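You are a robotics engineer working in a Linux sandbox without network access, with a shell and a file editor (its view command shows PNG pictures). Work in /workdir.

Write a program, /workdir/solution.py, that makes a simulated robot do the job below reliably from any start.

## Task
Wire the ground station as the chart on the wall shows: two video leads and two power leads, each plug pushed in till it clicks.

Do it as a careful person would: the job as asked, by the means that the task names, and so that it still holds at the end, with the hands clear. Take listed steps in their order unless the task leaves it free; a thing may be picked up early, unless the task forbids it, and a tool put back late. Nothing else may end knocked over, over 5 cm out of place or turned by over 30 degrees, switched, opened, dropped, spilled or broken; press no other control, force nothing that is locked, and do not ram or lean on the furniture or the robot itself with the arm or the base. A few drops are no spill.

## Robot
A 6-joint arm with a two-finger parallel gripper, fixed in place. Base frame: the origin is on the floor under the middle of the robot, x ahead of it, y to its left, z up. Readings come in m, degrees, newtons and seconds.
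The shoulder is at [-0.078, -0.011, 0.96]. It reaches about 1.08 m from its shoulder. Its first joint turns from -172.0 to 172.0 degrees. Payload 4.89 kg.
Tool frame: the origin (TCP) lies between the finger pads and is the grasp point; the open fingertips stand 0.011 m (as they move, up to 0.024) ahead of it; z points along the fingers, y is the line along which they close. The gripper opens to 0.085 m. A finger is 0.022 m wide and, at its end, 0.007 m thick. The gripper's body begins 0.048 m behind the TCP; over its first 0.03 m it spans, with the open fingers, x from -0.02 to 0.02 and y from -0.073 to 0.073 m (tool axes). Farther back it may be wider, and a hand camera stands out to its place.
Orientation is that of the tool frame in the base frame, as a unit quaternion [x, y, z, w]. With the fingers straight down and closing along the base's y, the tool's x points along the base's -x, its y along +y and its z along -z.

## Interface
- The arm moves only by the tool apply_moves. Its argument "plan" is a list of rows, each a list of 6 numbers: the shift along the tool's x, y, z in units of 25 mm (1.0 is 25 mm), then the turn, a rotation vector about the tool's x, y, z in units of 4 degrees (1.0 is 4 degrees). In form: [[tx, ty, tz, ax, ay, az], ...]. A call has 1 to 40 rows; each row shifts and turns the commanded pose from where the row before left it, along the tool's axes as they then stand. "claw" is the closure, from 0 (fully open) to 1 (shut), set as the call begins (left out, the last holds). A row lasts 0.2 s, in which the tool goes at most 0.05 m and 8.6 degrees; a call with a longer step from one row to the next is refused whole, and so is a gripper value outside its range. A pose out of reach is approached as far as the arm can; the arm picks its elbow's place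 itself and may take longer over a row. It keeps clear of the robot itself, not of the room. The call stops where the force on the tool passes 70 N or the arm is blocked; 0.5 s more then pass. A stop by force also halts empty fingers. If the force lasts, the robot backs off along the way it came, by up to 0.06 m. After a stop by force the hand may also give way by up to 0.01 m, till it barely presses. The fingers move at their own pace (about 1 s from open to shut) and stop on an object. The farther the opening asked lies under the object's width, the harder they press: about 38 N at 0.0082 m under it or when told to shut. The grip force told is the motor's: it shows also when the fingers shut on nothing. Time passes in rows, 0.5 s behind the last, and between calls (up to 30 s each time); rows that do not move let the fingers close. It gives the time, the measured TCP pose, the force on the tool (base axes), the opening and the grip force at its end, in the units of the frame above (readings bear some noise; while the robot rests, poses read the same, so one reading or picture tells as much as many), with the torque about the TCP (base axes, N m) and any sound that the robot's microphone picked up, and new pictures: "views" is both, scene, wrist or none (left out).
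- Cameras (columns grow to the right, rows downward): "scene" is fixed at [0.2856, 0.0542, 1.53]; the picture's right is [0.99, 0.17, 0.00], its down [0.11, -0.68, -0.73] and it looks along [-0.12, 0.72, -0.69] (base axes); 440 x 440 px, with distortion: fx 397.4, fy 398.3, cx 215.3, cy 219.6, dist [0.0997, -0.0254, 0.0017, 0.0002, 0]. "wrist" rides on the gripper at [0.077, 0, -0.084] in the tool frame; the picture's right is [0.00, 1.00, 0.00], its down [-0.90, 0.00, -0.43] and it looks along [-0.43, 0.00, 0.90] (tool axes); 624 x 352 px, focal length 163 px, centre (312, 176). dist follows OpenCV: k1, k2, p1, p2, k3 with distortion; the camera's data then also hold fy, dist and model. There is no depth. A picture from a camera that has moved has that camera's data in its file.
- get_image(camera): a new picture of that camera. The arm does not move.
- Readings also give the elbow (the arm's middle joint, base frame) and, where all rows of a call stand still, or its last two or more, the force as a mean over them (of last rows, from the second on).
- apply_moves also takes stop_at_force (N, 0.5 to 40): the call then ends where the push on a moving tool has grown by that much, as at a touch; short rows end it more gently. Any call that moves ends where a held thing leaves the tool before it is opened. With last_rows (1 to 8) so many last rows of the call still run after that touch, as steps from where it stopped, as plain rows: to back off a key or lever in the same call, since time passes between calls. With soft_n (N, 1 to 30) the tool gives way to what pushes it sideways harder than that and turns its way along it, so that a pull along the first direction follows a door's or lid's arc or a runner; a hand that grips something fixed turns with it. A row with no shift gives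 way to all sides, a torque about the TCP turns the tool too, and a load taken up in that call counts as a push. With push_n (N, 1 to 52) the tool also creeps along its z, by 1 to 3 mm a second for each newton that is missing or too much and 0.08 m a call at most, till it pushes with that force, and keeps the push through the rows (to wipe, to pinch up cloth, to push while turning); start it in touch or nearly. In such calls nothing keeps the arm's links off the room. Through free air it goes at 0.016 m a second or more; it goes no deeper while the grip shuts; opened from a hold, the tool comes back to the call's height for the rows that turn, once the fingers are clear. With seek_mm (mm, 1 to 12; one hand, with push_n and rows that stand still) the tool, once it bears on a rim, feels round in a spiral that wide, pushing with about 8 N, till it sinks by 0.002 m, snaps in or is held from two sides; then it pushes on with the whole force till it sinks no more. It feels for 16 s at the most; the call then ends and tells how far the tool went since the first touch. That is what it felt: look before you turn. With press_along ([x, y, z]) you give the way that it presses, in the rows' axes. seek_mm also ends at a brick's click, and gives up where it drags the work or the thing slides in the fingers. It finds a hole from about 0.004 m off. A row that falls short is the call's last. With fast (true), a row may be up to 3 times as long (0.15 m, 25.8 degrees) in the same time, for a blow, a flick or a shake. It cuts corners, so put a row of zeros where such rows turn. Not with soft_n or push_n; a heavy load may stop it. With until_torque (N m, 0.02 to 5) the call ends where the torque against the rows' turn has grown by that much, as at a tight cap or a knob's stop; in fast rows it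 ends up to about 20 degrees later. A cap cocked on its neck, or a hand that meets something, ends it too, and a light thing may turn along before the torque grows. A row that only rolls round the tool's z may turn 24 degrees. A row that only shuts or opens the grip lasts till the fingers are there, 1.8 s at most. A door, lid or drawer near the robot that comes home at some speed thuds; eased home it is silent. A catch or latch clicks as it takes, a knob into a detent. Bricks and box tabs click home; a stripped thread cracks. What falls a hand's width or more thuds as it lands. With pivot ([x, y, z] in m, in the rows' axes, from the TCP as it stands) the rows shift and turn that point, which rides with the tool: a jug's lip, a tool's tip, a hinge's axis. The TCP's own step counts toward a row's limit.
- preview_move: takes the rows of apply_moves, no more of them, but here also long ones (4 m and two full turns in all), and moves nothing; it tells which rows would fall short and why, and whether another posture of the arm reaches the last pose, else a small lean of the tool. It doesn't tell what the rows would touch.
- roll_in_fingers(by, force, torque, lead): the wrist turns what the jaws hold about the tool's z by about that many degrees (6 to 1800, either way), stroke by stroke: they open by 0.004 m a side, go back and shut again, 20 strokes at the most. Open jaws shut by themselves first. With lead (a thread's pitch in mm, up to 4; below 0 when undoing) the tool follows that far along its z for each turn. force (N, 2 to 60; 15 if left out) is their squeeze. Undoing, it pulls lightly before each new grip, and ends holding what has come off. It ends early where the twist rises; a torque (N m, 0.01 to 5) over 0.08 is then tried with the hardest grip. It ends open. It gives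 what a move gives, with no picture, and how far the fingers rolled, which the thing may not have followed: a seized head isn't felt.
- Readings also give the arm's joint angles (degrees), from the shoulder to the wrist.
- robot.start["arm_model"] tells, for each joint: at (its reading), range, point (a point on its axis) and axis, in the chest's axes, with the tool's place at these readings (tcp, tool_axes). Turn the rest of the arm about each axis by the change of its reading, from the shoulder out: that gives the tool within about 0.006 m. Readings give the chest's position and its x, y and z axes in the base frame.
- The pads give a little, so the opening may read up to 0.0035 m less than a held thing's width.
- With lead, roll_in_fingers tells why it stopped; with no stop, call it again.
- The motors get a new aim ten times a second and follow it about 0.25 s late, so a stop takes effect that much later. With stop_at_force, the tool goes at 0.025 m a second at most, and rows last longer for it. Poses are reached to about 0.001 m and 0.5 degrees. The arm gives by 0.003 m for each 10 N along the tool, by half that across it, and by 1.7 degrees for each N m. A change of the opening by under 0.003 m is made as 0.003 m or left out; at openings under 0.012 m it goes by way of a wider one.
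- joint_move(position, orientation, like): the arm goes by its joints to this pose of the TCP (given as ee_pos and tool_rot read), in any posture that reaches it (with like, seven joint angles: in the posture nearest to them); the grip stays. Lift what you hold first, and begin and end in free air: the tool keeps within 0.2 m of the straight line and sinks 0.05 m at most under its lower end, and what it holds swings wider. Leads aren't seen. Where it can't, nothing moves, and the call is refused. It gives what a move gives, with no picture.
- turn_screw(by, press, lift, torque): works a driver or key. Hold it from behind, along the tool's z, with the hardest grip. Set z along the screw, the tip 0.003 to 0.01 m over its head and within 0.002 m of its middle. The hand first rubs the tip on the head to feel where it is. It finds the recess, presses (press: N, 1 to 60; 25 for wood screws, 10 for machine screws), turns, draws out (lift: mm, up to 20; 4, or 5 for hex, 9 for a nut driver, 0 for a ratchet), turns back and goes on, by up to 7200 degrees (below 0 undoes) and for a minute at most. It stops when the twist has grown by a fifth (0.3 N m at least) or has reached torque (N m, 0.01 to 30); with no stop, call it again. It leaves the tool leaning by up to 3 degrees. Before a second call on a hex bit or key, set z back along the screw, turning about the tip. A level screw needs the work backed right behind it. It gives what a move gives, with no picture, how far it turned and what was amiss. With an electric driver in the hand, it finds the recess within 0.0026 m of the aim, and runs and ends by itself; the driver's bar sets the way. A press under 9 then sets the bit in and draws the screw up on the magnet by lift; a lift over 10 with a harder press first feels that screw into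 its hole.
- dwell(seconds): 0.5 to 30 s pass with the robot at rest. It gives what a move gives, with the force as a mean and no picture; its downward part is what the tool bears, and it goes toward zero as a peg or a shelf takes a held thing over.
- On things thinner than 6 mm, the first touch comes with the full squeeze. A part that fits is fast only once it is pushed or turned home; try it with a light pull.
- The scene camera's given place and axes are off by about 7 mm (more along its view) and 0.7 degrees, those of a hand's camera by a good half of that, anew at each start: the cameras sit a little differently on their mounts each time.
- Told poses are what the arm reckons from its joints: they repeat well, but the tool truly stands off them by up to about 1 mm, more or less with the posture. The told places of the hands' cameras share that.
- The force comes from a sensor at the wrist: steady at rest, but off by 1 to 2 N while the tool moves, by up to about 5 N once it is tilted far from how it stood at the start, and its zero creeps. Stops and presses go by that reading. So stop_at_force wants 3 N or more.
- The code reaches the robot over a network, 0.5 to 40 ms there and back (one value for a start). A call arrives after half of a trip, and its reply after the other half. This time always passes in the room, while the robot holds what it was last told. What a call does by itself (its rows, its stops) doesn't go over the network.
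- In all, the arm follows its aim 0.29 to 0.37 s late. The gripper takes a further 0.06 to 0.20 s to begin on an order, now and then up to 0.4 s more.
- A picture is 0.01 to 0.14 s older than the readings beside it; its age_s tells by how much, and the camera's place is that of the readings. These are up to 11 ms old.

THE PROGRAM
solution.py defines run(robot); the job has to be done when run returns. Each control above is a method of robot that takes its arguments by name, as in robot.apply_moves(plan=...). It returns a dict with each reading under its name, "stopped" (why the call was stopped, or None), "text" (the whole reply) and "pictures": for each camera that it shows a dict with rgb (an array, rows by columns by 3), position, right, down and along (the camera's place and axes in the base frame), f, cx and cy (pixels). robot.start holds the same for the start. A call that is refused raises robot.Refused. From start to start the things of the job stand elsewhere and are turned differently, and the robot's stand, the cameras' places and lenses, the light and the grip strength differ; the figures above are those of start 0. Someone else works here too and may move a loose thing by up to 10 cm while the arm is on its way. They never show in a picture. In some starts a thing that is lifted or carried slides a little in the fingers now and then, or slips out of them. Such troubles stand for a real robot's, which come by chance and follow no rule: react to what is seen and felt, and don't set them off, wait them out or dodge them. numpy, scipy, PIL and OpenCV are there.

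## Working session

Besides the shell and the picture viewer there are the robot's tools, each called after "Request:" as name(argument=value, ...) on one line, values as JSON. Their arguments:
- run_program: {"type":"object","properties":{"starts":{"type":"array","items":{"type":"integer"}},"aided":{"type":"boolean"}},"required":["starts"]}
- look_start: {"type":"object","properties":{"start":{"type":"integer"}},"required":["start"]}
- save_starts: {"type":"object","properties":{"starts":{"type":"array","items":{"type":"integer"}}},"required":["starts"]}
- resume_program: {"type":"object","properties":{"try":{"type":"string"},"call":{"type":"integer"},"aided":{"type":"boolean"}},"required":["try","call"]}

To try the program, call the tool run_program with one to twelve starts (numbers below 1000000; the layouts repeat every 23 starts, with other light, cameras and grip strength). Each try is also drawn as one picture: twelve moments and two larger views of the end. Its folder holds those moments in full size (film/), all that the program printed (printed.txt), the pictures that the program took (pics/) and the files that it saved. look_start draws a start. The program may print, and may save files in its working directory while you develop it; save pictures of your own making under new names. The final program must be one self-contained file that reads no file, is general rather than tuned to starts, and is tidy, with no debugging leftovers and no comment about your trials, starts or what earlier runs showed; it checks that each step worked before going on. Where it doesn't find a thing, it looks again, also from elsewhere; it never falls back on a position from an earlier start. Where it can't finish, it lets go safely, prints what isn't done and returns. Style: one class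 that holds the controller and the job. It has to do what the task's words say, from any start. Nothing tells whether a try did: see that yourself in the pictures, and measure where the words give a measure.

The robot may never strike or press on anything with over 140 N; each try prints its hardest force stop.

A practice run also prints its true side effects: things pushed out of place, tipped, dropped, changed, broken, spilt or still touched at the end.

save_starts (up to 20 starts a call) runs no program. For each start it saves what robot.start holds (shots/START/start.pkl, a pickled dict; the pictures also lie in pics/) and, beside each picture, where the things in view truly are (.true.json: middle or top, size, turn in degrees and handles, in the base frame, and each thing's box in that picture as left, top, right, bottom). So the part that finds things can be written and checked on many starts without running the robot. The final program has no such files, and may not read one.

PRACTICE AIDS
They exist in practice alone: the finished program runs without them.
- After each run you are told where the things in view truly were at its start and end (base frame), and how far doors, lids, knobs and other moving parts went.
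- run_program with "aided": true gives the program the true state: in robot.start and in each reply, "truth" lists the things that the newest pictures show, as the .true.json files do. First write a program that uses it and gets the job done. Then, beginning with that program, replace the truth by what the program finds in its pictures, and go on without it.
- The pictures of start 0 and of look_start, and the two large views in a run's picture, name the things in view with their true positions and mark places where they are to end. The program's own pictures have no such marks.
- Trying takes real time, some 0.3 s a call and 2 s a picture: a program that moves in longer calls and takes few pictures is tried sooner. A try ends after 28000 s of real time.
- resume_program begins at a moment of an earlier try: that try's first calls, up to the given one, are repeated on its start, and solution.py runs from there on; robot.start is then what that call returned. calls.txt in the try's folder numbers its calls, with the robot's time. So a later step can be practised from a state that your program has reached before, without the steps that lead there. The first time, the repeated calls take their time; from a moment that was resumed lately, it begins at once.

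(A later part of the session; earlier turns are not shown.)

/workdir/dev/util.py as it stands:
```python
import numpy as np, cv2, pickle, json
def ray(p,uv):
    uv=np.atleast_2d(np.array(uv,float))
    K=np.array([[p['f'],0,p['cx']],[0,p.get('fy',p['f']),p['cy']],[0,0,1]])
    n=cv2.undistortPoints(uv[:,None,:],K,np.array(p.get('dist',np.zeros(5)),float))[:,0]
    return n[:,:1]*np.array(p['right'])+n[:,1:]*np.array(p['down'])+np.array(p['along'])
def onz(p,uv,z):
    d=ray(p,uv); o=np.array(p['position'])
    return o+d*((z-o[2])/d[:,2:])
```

View /workdir/v/a.png

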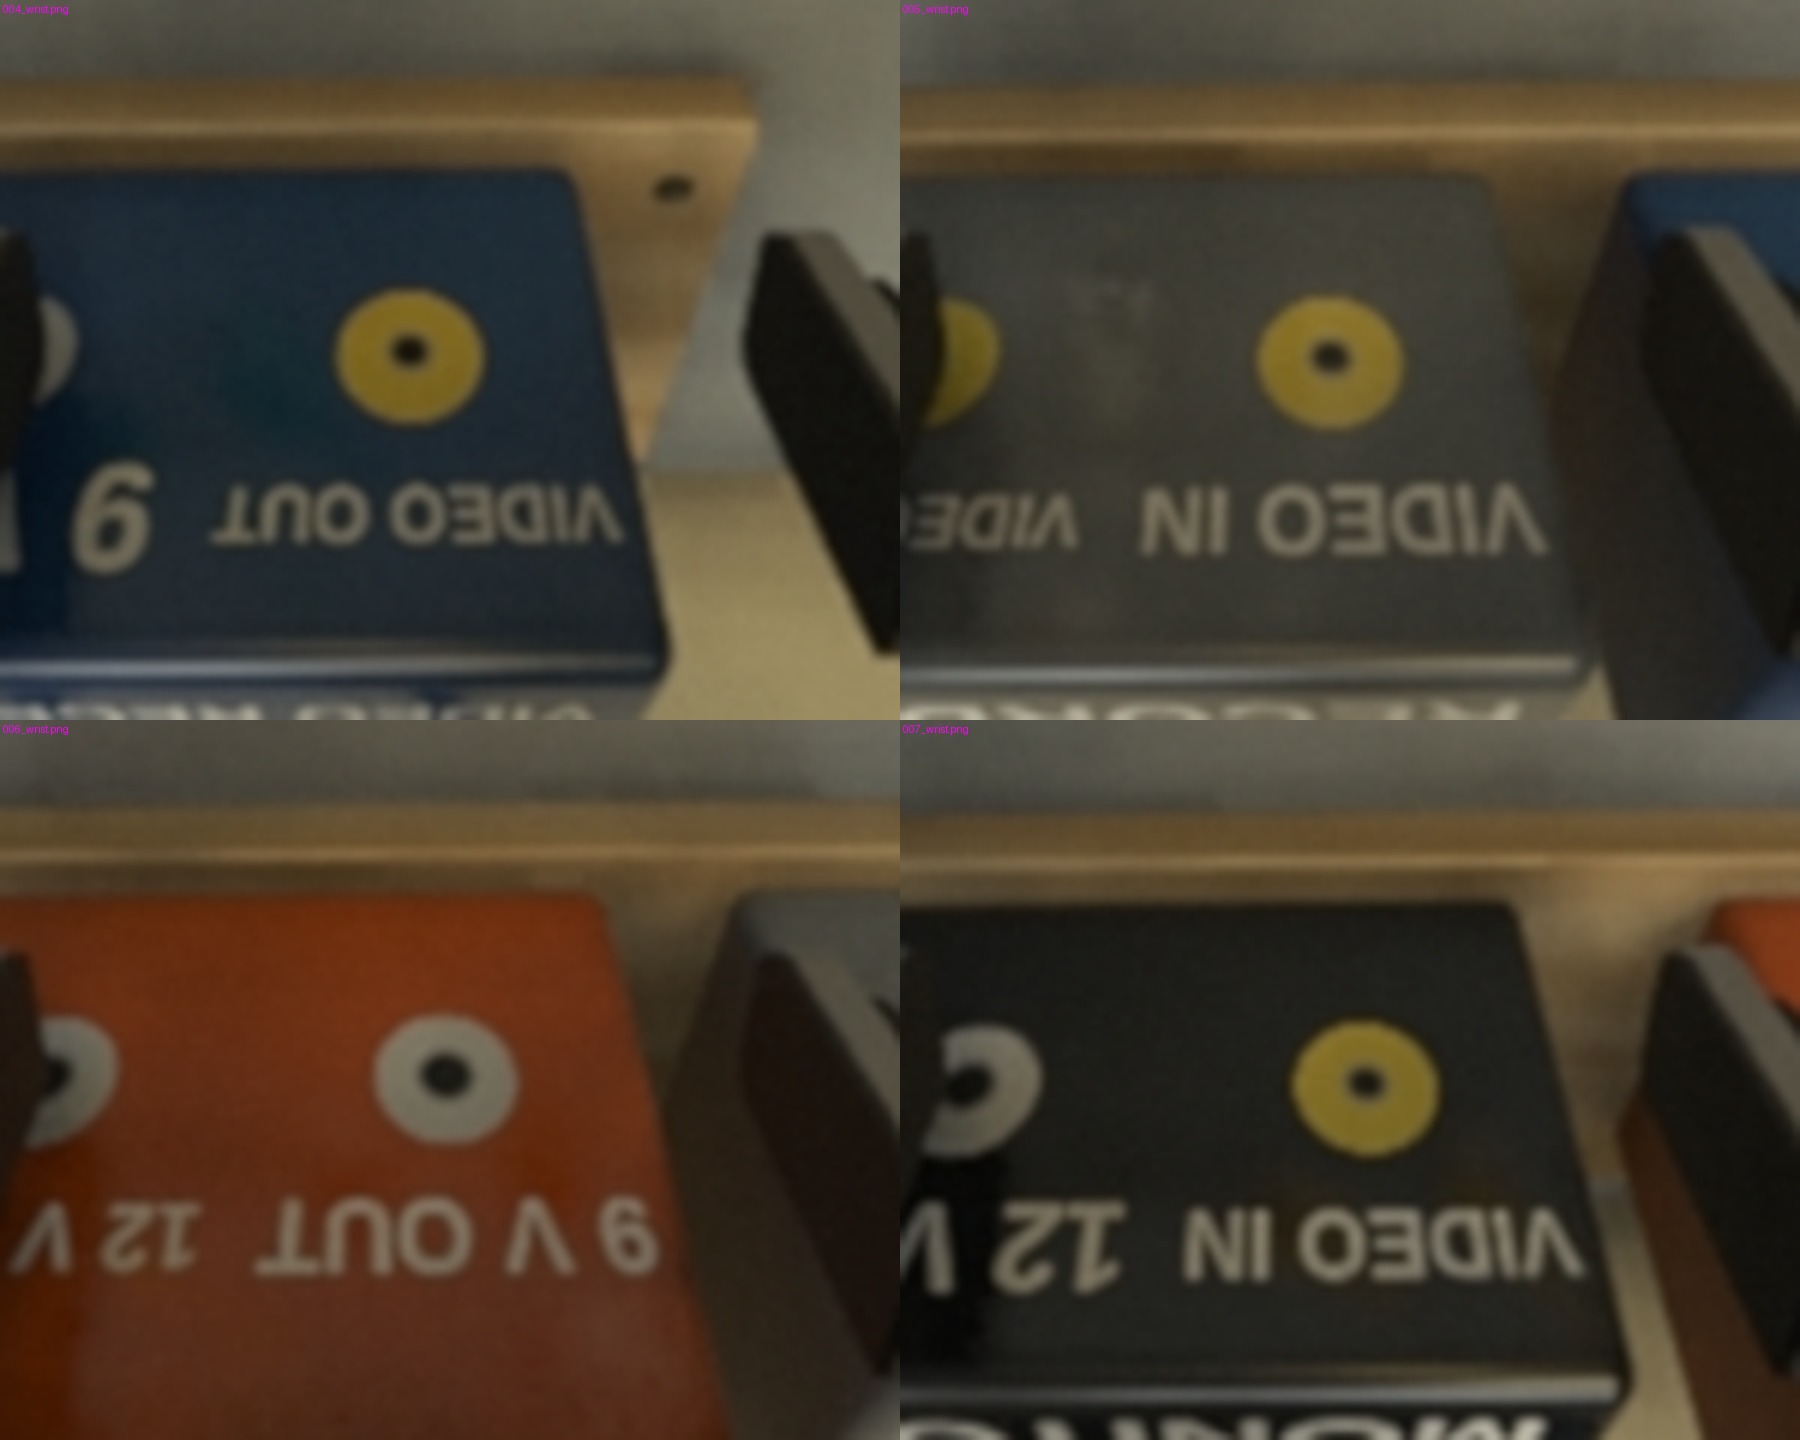

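View /workdir/v/b.png

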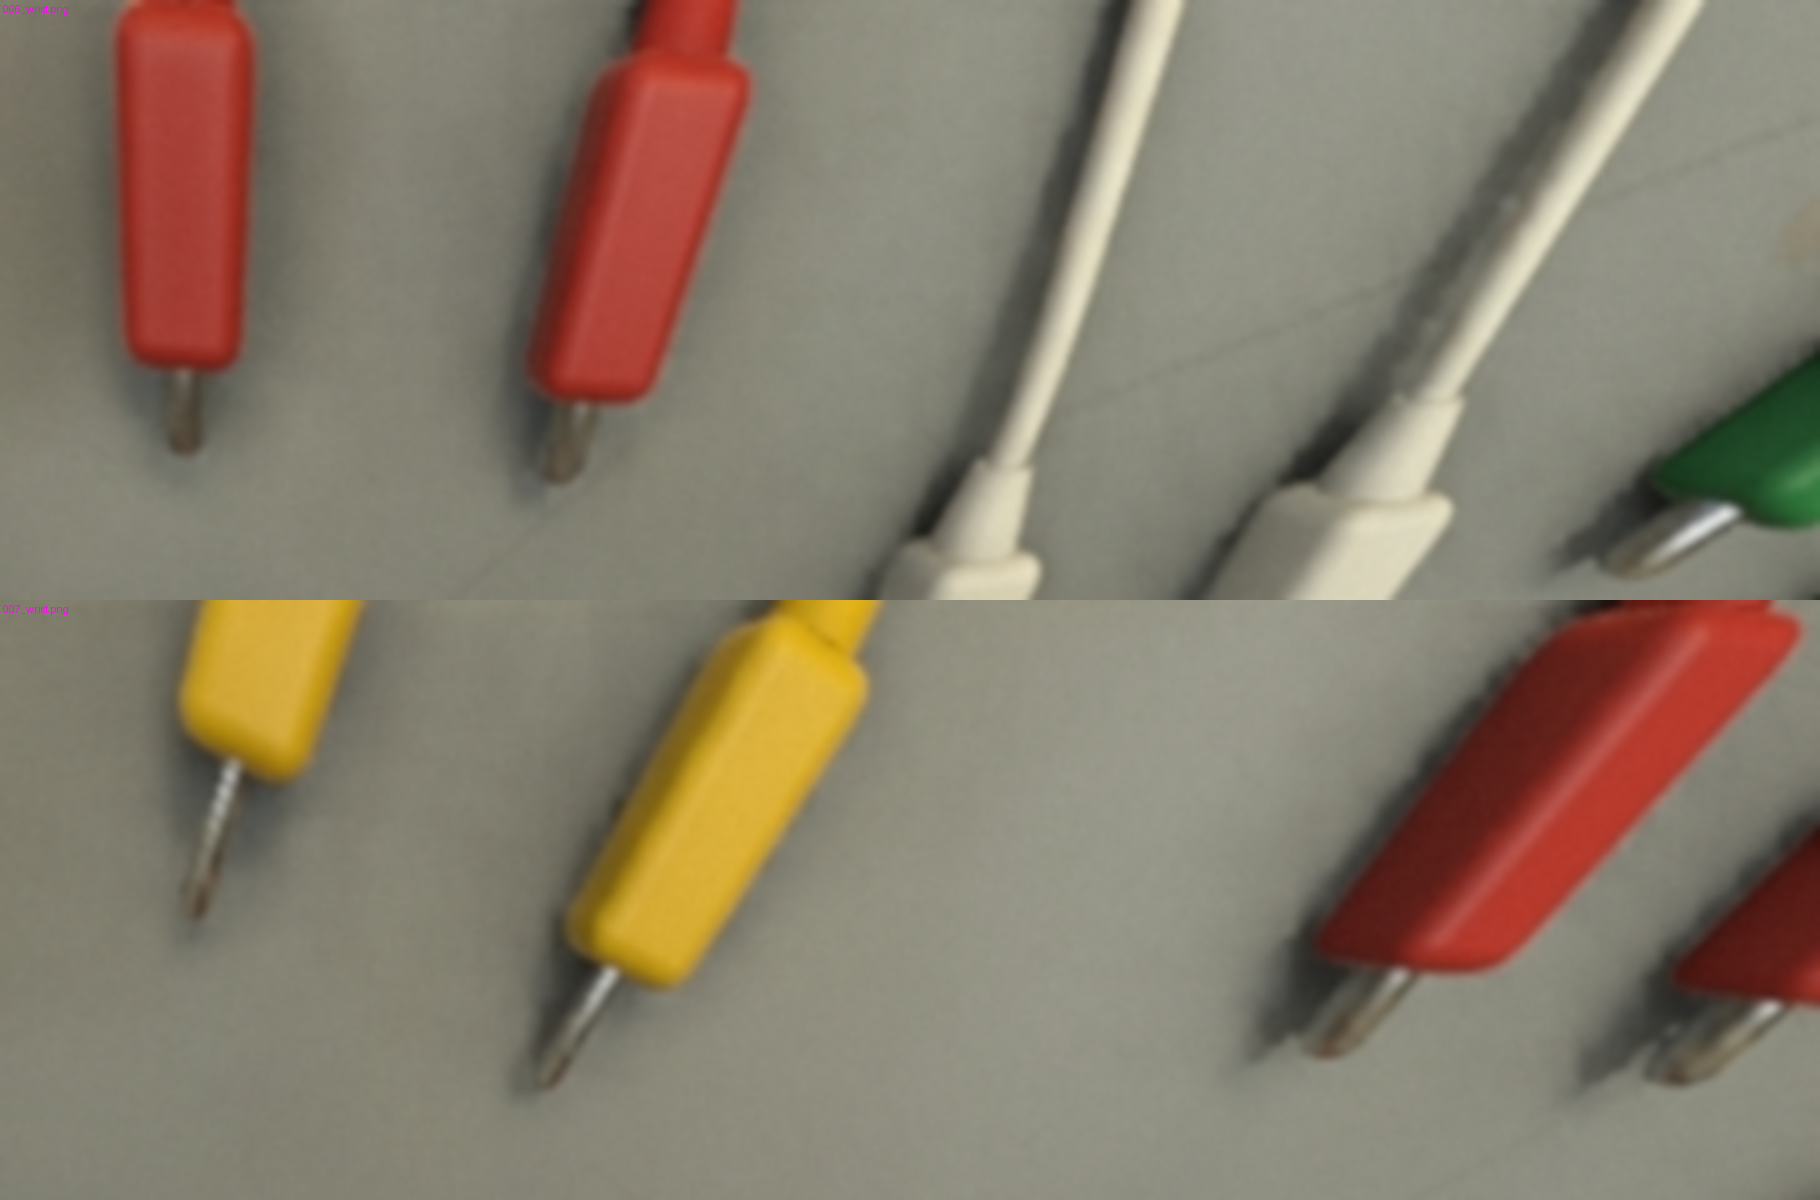

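View /workdir/v/c.png

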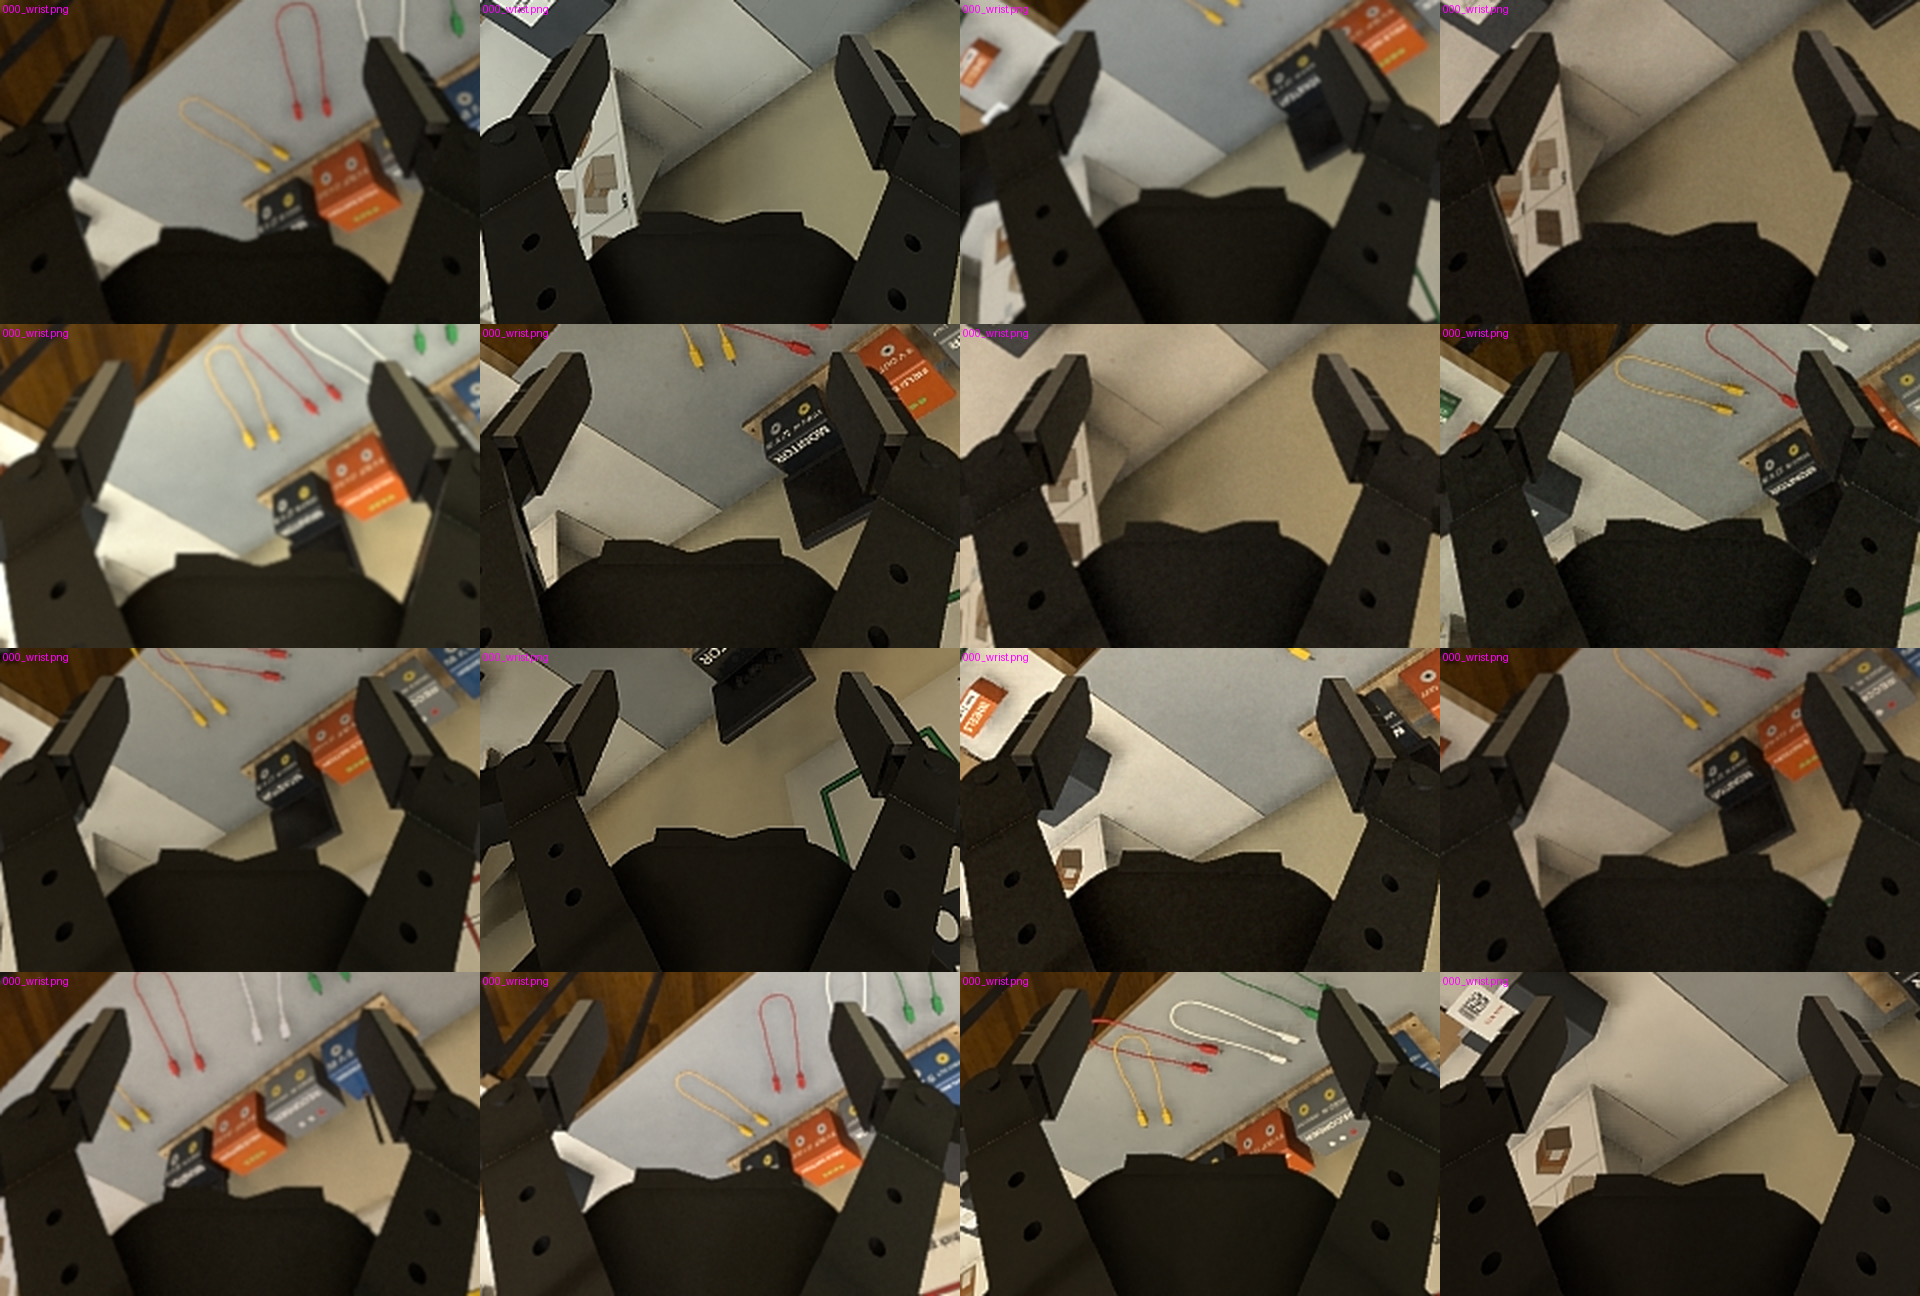

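```bash
cd /workdir; cat > dev/ba0.py <<'E'
import sys; sys.path.insert(0,'dev')
from util import *
from scipy.spatial.transform import Rotation as Rot
from scipy.optimize import least_squares
from scipy.ndimage import map_coordinates
np.set_printoptions(suppress=True,linewidth=200,precision=4)
Z=np.array([0,0,1.])
def cam(p,m):
    C=np.column_stack([p['right'],p['down'],p['along']]); C=Rot.from_matrix(C).as_matrix()
    return np.array(p['position'])+C@m[:3], C@Rot.from_rotvec(m[3:6]).as_matrix(), p['f']*(1+(m[6] if len(m)>6 else 0))
def proj(c,X):
    q=(X-c[0])@c[1]; return q[...,:2]/q[...,2:]*c[2]+[311.5,175.5]
def samp(img,uv):
    return np.stack([map_coordinates(img[...,k],[uv[...,1],uv[...,0]],order=1,mode='nearest') for k in range(3)],-1)
def ring(img,c,X,u,search=0.012,R0=0.0100):
    g=np.arange(-search-0.016,search+0.016,0.0005)
    P=X+g[None,:,None]*u+g[:,None,None]*Z
    uv=proj(c,P)
    if uv[...,0].min()<-20 or uv[...,0].max()>644 or uv[...,1].min()<0 or uv[...,1].max()>352: return None
    I=samp(img,uv); L=(I[...,1]).astype(np.float32)
    t=np.arange(-26,27)*0.0005; r=np.hypot(*np.meshgrid(t,t))
    T=cv2.GaussianBlur(((r<R0)&(r>0.003)).astype(np.float32),(0,0),1.5)
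    M=cv2.matchTemplate(L,T,cv2.TM_CCOEFF_NORMED); _,sc,_,(i,j)=cv2.minMaxLoc(M)
    if sc<0.75: return None
    X=X+g[i+26]*u+g[j+26]*Z
    a=np.linspace(0,2*np.pi,48,endpoint=False); rr=np.arange(0.006,0.0135,0.0001)
    for it in range(2):
        D=np.cos(a)[:,None]*u+np.sin(a)[:,None]*Z
        I=samp(img,proj(c,X+D[:,None]*rr[None,:,None]))[...,1]
        hi=I[:,:8].mean(1); lo=I[:,-8:].mean(1)
        e=rr[0]+np.clip((I-lo[:,None])/(hi-lo)[:,None],0,1).sum(1)*0.0001
        A=np.column_stack([np.ones(48),np.cos(a),np.sin(a),np.cos(2*a),np.sin(2*a)])
        w=np.linalg.lstsq(A,e,rcond=None)[0]; res=e-A@w
        X=X+w[1]*u+w[2]*Z
    if res.std()>0.00015: return None
    return proj(c,X),w[0],res.std(),sc
if __name__=='__main__':
    L=pickle.load(open('runs/004_start4/log.pkl','rb'))
    S=np.array([[0.12534891,0.92715474,0.785],[0.16325569,0.88899893,0.785],[0.21562171,0.83517113,0.785],[0.25347081,0.79728294,0.785],[0.30620764,0.74346427,0.785],[0.34372494,0.70458466,0.785],[0.40376441,0.6436898,0.785],[0.44083696,0.60516195,0.785]])
    m=np.zeros(7)
    for it in range(3):
        u=(S[7]-S[0])/np.linalg.norm(S[7]-S[0]); obs=[]
        for k,o in enumerate(L):
            p=o['pictures']['wrist']; c=cam(p,m); img=p['rgb'].astype(np.float32)
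            for i in range(8):
                r=ring(img,c,S[i],u,0.018 if it==0 else 0.004)
                if r: obs.append((k,i,*r))
        def f(x):
            return np.concatenate([proj(cam(L[k]['pictures']['wrist'],x[:7]),x[7:].reshape(8,3)[i])-uv for k,i,uv,*_ in obs]+[x[:7]/[.004,.004,.004,.007,.007,.007,0.01]*0.15])
        r=least_squares(f,np.r_[m,S.ravel()],loss='soft_l1',f_scale=0.3,x_scale=0.01); m=r.x[:7]; S=r.x[7:].reshape(8,3)
        print(len(obs),r.fun.std(),m[:3]*1000,np.degrees(m[3:6]),m[6]); 
    cov=np.linalg.inv(r.jac.T@r.jac)*r.fun.var(); print(np.sqrt(np.diag(cov))[:10]*1000)
    print(S); u=(S[7]-S[0])/np.linalg.norm(S[7]-S[0]); n=np.cross(Z,u); print((S-S[0])@u*1000,(S-S[0])@n*1000, np.degrees(np.arctan2(n[1],n[0])))
    for o,e in zip(obs,r.fun[:-7].reshape(-1,2)): print(o[0],o[1],e.round(2),round(o[3]*1000,2),round(o[4]*1000,3),round(o[5],2))
E
python3 dev/ba0.py
```

```text
27 1.571949415034534 [-1.5659 -1.0773  1.1179] [ 0.6954 -0.1407  0.0344] -0.014725897830091312
27 0.09295561243987875 [-2.7544 -2.6491  1.7839] [0.0216 0.0833 0.014 ] -0.0009443528555379107
0 1.5435675321216148e-08 [-0. -0.  0.] [0. 0. 0.] -2.940624336964608e-09Traceback (most recent call last):
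  File "/workdir/dev/ba0.py", line 52, in <module>
    cov=np.linalg.inv(r.jac.T@r.jac)*r.fun.var(); print(np.sqrt(np.diag(cov))[:10]*1000)
        ~~~~~~~~~~~~~^^^^^^^^^^^^^^^
    ainv = _umath_linalg.inv(a, signature=signature)
    raise LinAlgError("Singular matrix")
numpy.linalg.LinAlgError: Singular matrix
```

```bash
cd /workdir; sed -i 's/u=(S\[7\]-S\[0\])\/np.linalg.norm(S\[7\]-S\[0\]); obs=\[\]/u=(S[6]-S[0])*[1,1,0]; u\/=np.linalg.norm(u); obs=[]; S0=S.copy()/; s/+\[x\[:7\]\/\[.004,.004,.004,.007,.007,.007,0.01\]\*0.15\]/+[(x[7:]-S0.ravel())*3,x[:7]\/[.004,.004,.004,.007,.007,.007,0.01]*0.15]/; s/r.fun\[:-7\]/r.fun[:-31]/' dev/ba0.py; python3 dev/ba0.py
```

```text
27 1.3334782300593886 [-1.5407 -1.06    1.1116] [ 0.7009 -0.1429  0.0349] -0.014838955366031142
28 0.08230005102055347 [-2.8842 -2.7089  1.7173] [0.0106 0.0958 0.0081] -0.0004232706948980235
27 0.07707432087779162 [-2.843  -2.7093  1.7815] [0.0216 0.0973 0.0052] -0.0008215950681519668
[0.2831 0.2013 0.2187 0.4266 0.2673 0.1939 0.7316 0.2086 0.2298 0.2387]
[[0.1256 0.8907 0.7858]
 [0.1669 0.8838 0.7737]
 [0.2139 0.802  0.7859]
 [0.2772 0.7989 0.7649]
 [0.3023 0.7134 0.786 ]
 [0.333  0.6172 0.8135]
 [0.3976 0.6179 0.786 ]
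 [0.4986 0.6114 0.7469]]
[  0.      38.105  123.4146 177.4947 246.8251 326.4727 379.9052 467.5724] [  0.      19.1987 -17.9841  17.2712 -35.9281 -94.3429 -55.1152   0.    ] 53.17707460192491
0 0 [-0.06  0.09] 9.84 0.116 0.88
0 4 [-0.02  0.06] 9.88 0.092 0.93
0 6 [0.07 0.04] 9.87 0.098 0.87
1 2 [ 0.09 -0.05] 9.35 0.072 0.96
1 4 [ 0.19 -0.09] 9.49 0.063 0.97
2 0 [ 0.04 -0.03] 9.41 0.047 0.96
2 1 [-0.  0.] 10.49 0.061 0.95
2 3 [-0.  0.] 10.92 0.097 0.91
2 4 [-0.11 -0.01] 9.41 0.085 0.98
2 6 [-0.08 -0.02] 9.48 0.048 0.95
3 0 [-0.01  0.06] 9.34 0.05 0.96
3 2 [-0.1   0.07] 9.21 0.105 0.95
4 0 [ 0.   -0.08] 9.32 0.037 0.96
4 2 [ 0.19 -0.18] 9.25 0.077 0.95
4 4 [ 0.03 -0.2 ] 9.25 0.038 0.95
5 2 [-0.12  0.11] 9.24 0.05 0.95
5 4 [-0.12  0.22] 9.27 0.075 0.95
5 6 [0.02 0.04] 9.3 0.04 0.95
6 4 [0.29 0.1 ] 9.26 0.05 0.96
6 5 [0.04 0.03] 7.84 0.045 0.76
6 6 [ 0. -0.] 9.39 0.073 0.96
7 4 [-0.11 -0.04] 9.26 0.054 0.95
7 5 [-0.03  0.01] 7.82 0.041 0.76
8 4 [-0.11 -0.08] 9.27 0.069 0.95
8 5 [-0.01 -0.04] 7.81 0.031 0.76
9 4 [0.09 0.04] 9.28 0.05 0.96
9 6 [-0.01 -0.04] 9.47 0.071 0.97
```

```bash
cd /workdir; python3 - <<'E'
s=open('dev/ba0.py').read()
s=s.replace("    m=np.zeros(7)\n","    m=np.array([-.0028,-.0027,.0018,0,0,0,0])\n    S[::2]=[[0.1256,0.8907,0.7858],[0.2139,0.802,0.7859],[0.3023,0.7134,0.786],[0.3976,0.6179,0.786]]; S[1::2]=S[::2]+np.array([.707,-.708,0])*0.052\n").replace("0.018 if it==0","0.006 if it==0").replace("R0=0.0100","R0=0.0092")
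open('dev/ba0.py','w').write(s)
E
python3 dev/ba0.py
```

```text
38 0.08169428916590096 [-2.9136 -2.6369  1.6692] [0.0225 0.093  0.0045] -0.0007288042347483518
39 0.08136824132568211 [-2.9551 -2.5939  1.6116] [0.0193 0.1001 0.0016] -0.0004939472927528096
38 0.08119200306202357 [-2.909  -2.6379  1.6887] [0.0248 0.0944 0.0041] -0.000801820921126506
[0.2216 0.1794 0.1872 0.343  0.2491 0.1606 0.6281 0.1673 0.1884 0.2156]
[[0.1256 0.8906 0.7859]
 [0.1623 0.8534 0.7861]
 [0.214  0.802  0.786 ]
 [0.2508 0.7652 0.7859]
 [0.3023 0.7133 0.7861]
 [0.339  0.6766 0.7861]
 [0.3977 0.6179 0.7861]
 [0.4343 0.5811 0.7862]]
[  0.      52.2725 125.1669 177.2275 250.313  302.2341 385.2401 437.1   ] [ 0.     -0.3596 -0.0819  0.0324 -0.1295 -0.0861 -0.0145 -0.    ] 44.924478145764915
0 0 [-0.04  0.09] 9.84 0.116 0.87
0 1 [-0.1   0.07] 9.87 0.145 0.88
0 3 [-0.01  0.08] 9.73 0.125 0.91
0 4 [-0.01  0.05] 9.88 0.092 0.91
0 5 [ 0.02 -0.01] 9.85 0.125 0.9
0 6 [ 0.07 -0.  ] 9.86 0.105 0.87
1 2 [ 0.1  -0.06] 9.35 0.072 0.98
1 3 [ 0.11 -0.02] 9.31 0.078 0.97
1 4 [ 0.19 -0.11] 9.49 0.063 0.97
2 0 [ 0.04 -0.01] 9.41 0.047 0.97
2 1 [ 0.06 -0.03] 9.4 0.061 0.98
2 3 [-0.08 -0.06] 9.32 0.131 0.98
2 4 [-0.1  -0.01] 9.42 0.085 0.98
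2 6 [-0.07 -0.01] 9.48 0.048 0.96
2 7 [-0.05  0.05] 9.5 0.068 0.97
3 0 [-0.01  0.06] 9.34 0.05 0.99
3 2 [-0.1   0.07] 9.22 0.105 0.98
3 3 [-0.01  0.03] 9.21 0.053 0.98
4 0 [ 0.   -0.08] 9.32 0.037 0.99
4 2 [ 0.18 -0.18] 9.25 0.077 0.98
4 4 [ 0.03 -0.21] 9.25 0.038 0.97
4 5 [-0.   -0.13] 9.27 0.046 0.97
5 2 [-0.12  0.12] 9.24 0.05 0.98
5 4 [-0.13  0.21] 9.27 0.075 0.97
5 6 [0.02 0.04] 9.3 0.04 0.99
5 7 [0.02 0.13] 9.27 0.033 0.98
6 4 [0.29 0.1 ] 9.26 0.05 0.98
6 5 [0.21 0.17] 9.22 0.057 0.97
6 6 [-0. -0.] 9.39 0.073 0.99
7 4 [-0.11 -0.04] 9.26 0.054 0.97
7 5 [-0.1  0. ] 9.21 0.039 0.97
8 4 [-0.11 -0.08] 9.27 0.069 0.97
8 5 [-0.08 -0.02] 9.22 0.036 0.97
8 7 [-0.04 -0.15] 9.29 0.1 0.99
9 3 [-0.01 -0.01] 9.19 0.066 0.98
9 4 [0.09 0.05] 9.28 0.05 0.98
9 6 [-0.01 -0.03] 9.47 0.071 0.98
9 7 [ 0.09 -0.04] 9.45 0.074 0.98
```

```bash
cd /workdir; cat > dev/t1.py <<'E'
from ba0 import *
L=pickle.load(open('runs/004_start4/log.pkl','rb'))
m=np.array([-.002909,-.002638,.001689,*np.radians([0.0248,0.0944,0.0041]),0])
def rect(k,c0,yaw,z):
    p=L[k]['pictures']['wrist']; c=cam(p,m); d=np.array([np.cos(np.radians(yaw)),np.sin(np.radians(yaw)),0]); l=np.cross(Z,d)
    a=np.arange(-400,400)*1e-4; b=np.arange(-150,150)*1e-4
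    P=np.array([*c0,z])+a[None,:,None]*d-b[:,None,None]*l
    uv=proj(c,P).astype(np.float32); I=cv2.remap(p['rgb'],uv[...,0],uv[...,1],cv2.INTER_CUBIC)
    I=np.clip(I*1.4,0,255).astype(np.uint8)
    for x in range(0,800,50): cv2.line(I,(x,0),(x,20 if x%100 else 40),(0,0,255),1); cv2.line(I,(x,280),(x,300),(0,0,255),1)
    for y in (85,150,215): cv2.line(I,(0,y),(30,y),(0,0,255),1); cv2.line(I,(770,y),(800,y),(0,0,255),1)
    print(k,((c[0]-[*c0,z])@np.array([d,l,Z]).T*1000).round())
    return I
rows=[]
for k,c0,yaw in [(6,(0.296,0.565),22),(10,(0.296,0.565),22),(5,(0.234,0.623),40),(10,(0.234,0.623),40),(3,(0.108,0.776),21),(4,(0.162,0.759),53)]:
    rows.append(np.hstack([rect(k,c0,yaw,0.753),rect(k,c0,yaw,0.7465)]))
cv2.imwrite('v/a.png',np.vstack(rows)[...,::-1])
E
PYTHONPATH=dev python3 dev/t1.py
```

```text
Traceback (most recent call last):
  File "/workdir/dev/t1.py", line 1, in <module>
    from ba0 import *
  File "/workdir/dev/ba0.py", line 2, in <module>
    from util import *
  File "/workdir/dev/util.py", line 1, in <module>
    import numpy as np, cv2, pickle, json
ModuleNotFoundError: No module named 'cv2'
```

View /workdir/v/a.png

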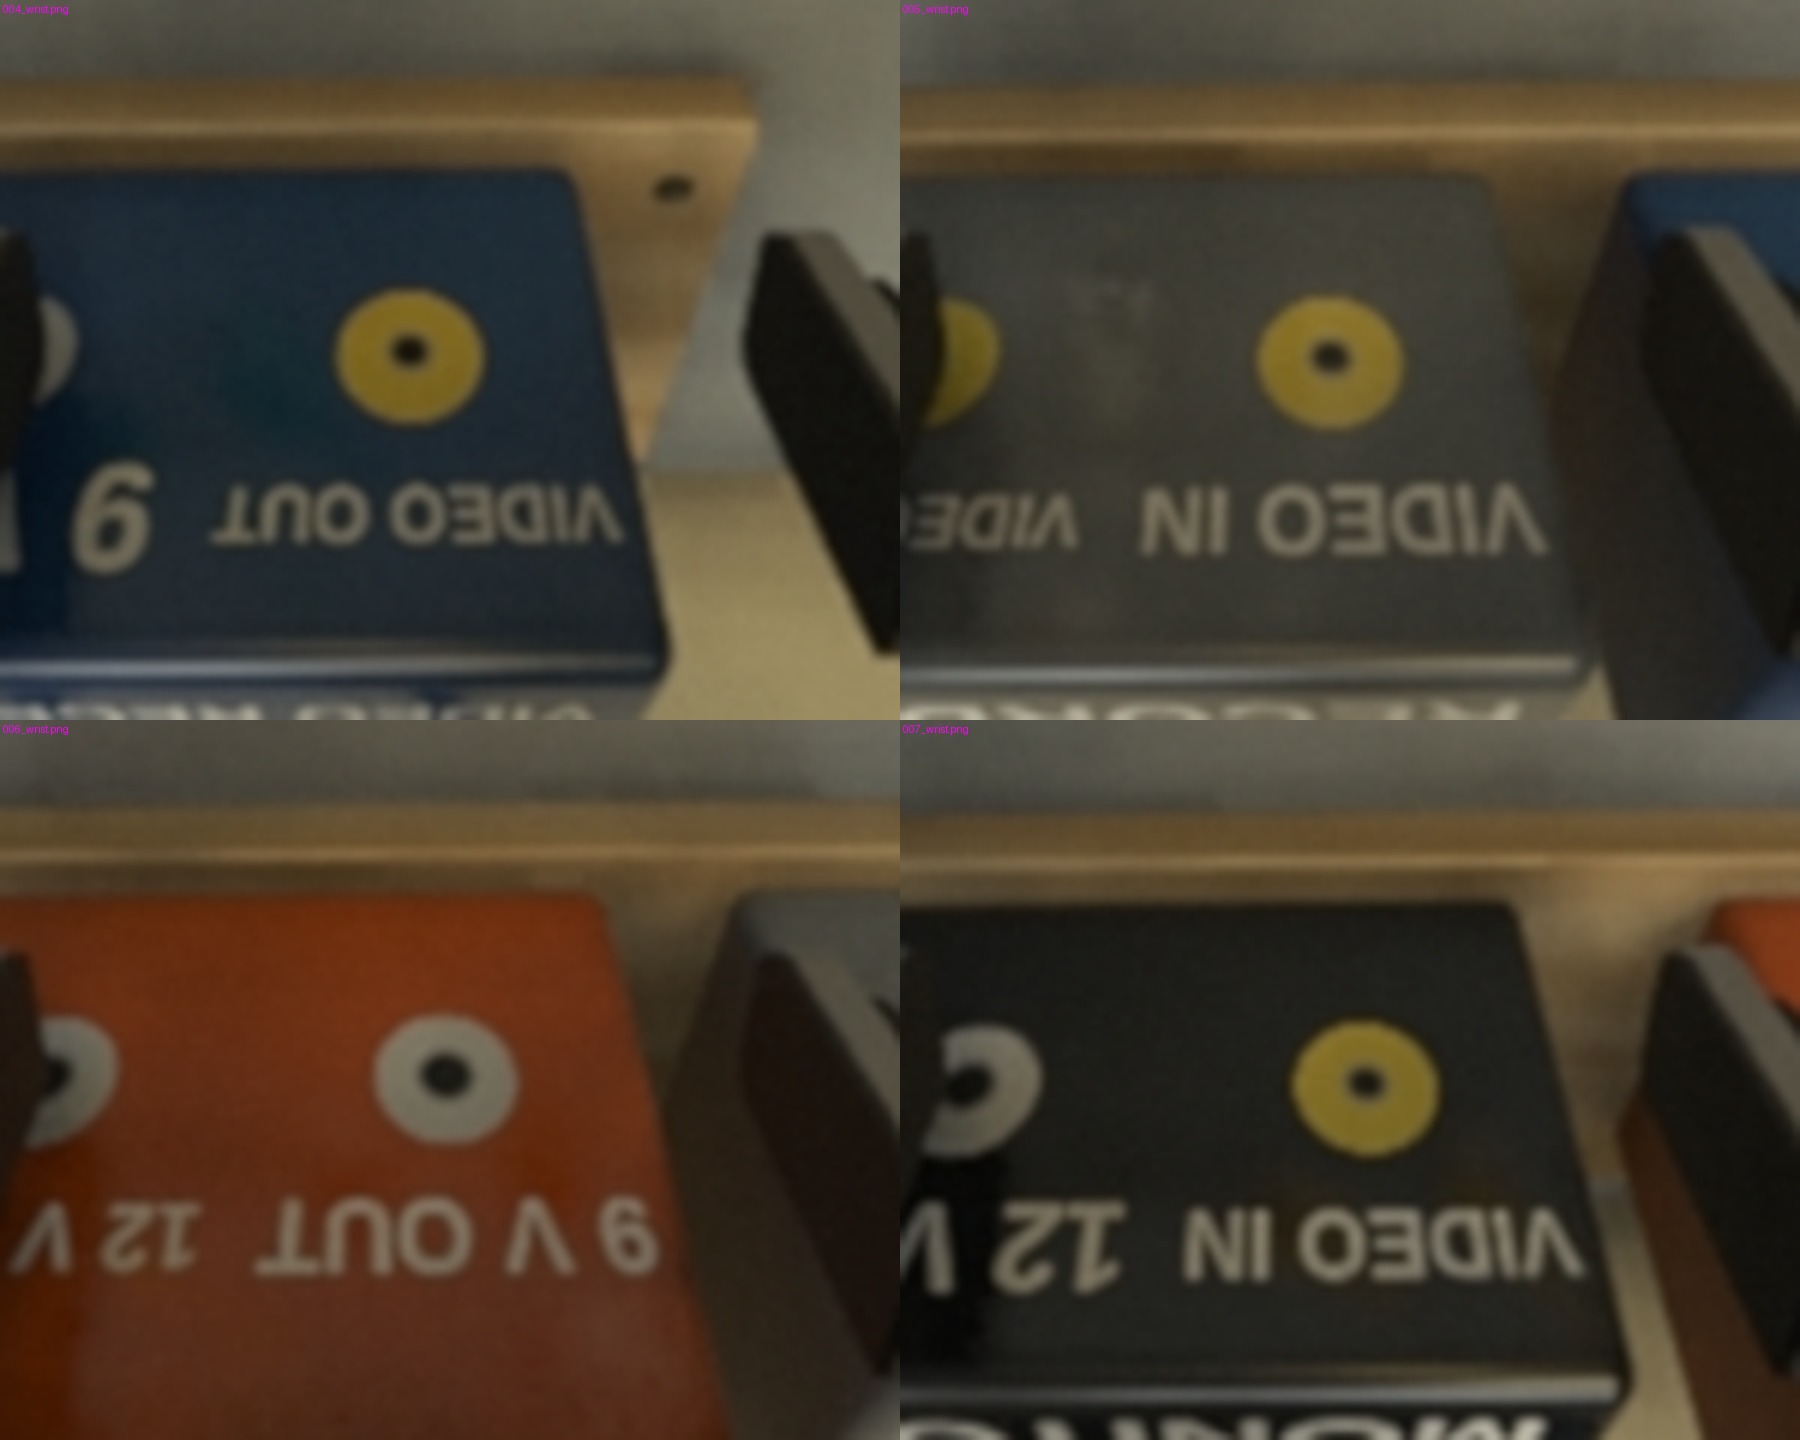

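```bash
cd /workdir; python3 dev/t1.py
```

```text
6 [ 12. -44. 102.]
6 [ 12. -44. 108.]
10 [-78. -28. 110.]
10 [-78. -28. 116.]
5 [ -3.   7. 102.]
5 [ -3.   7. 109.]
10 [-73. -87. 110.]
10 [-73. -87. 116.]
3 [-43.  52. 102.]
3 [-43.  52. 108.]
4 [-47.  -7. 101.]
4 [-47.  -7. 108.]
```

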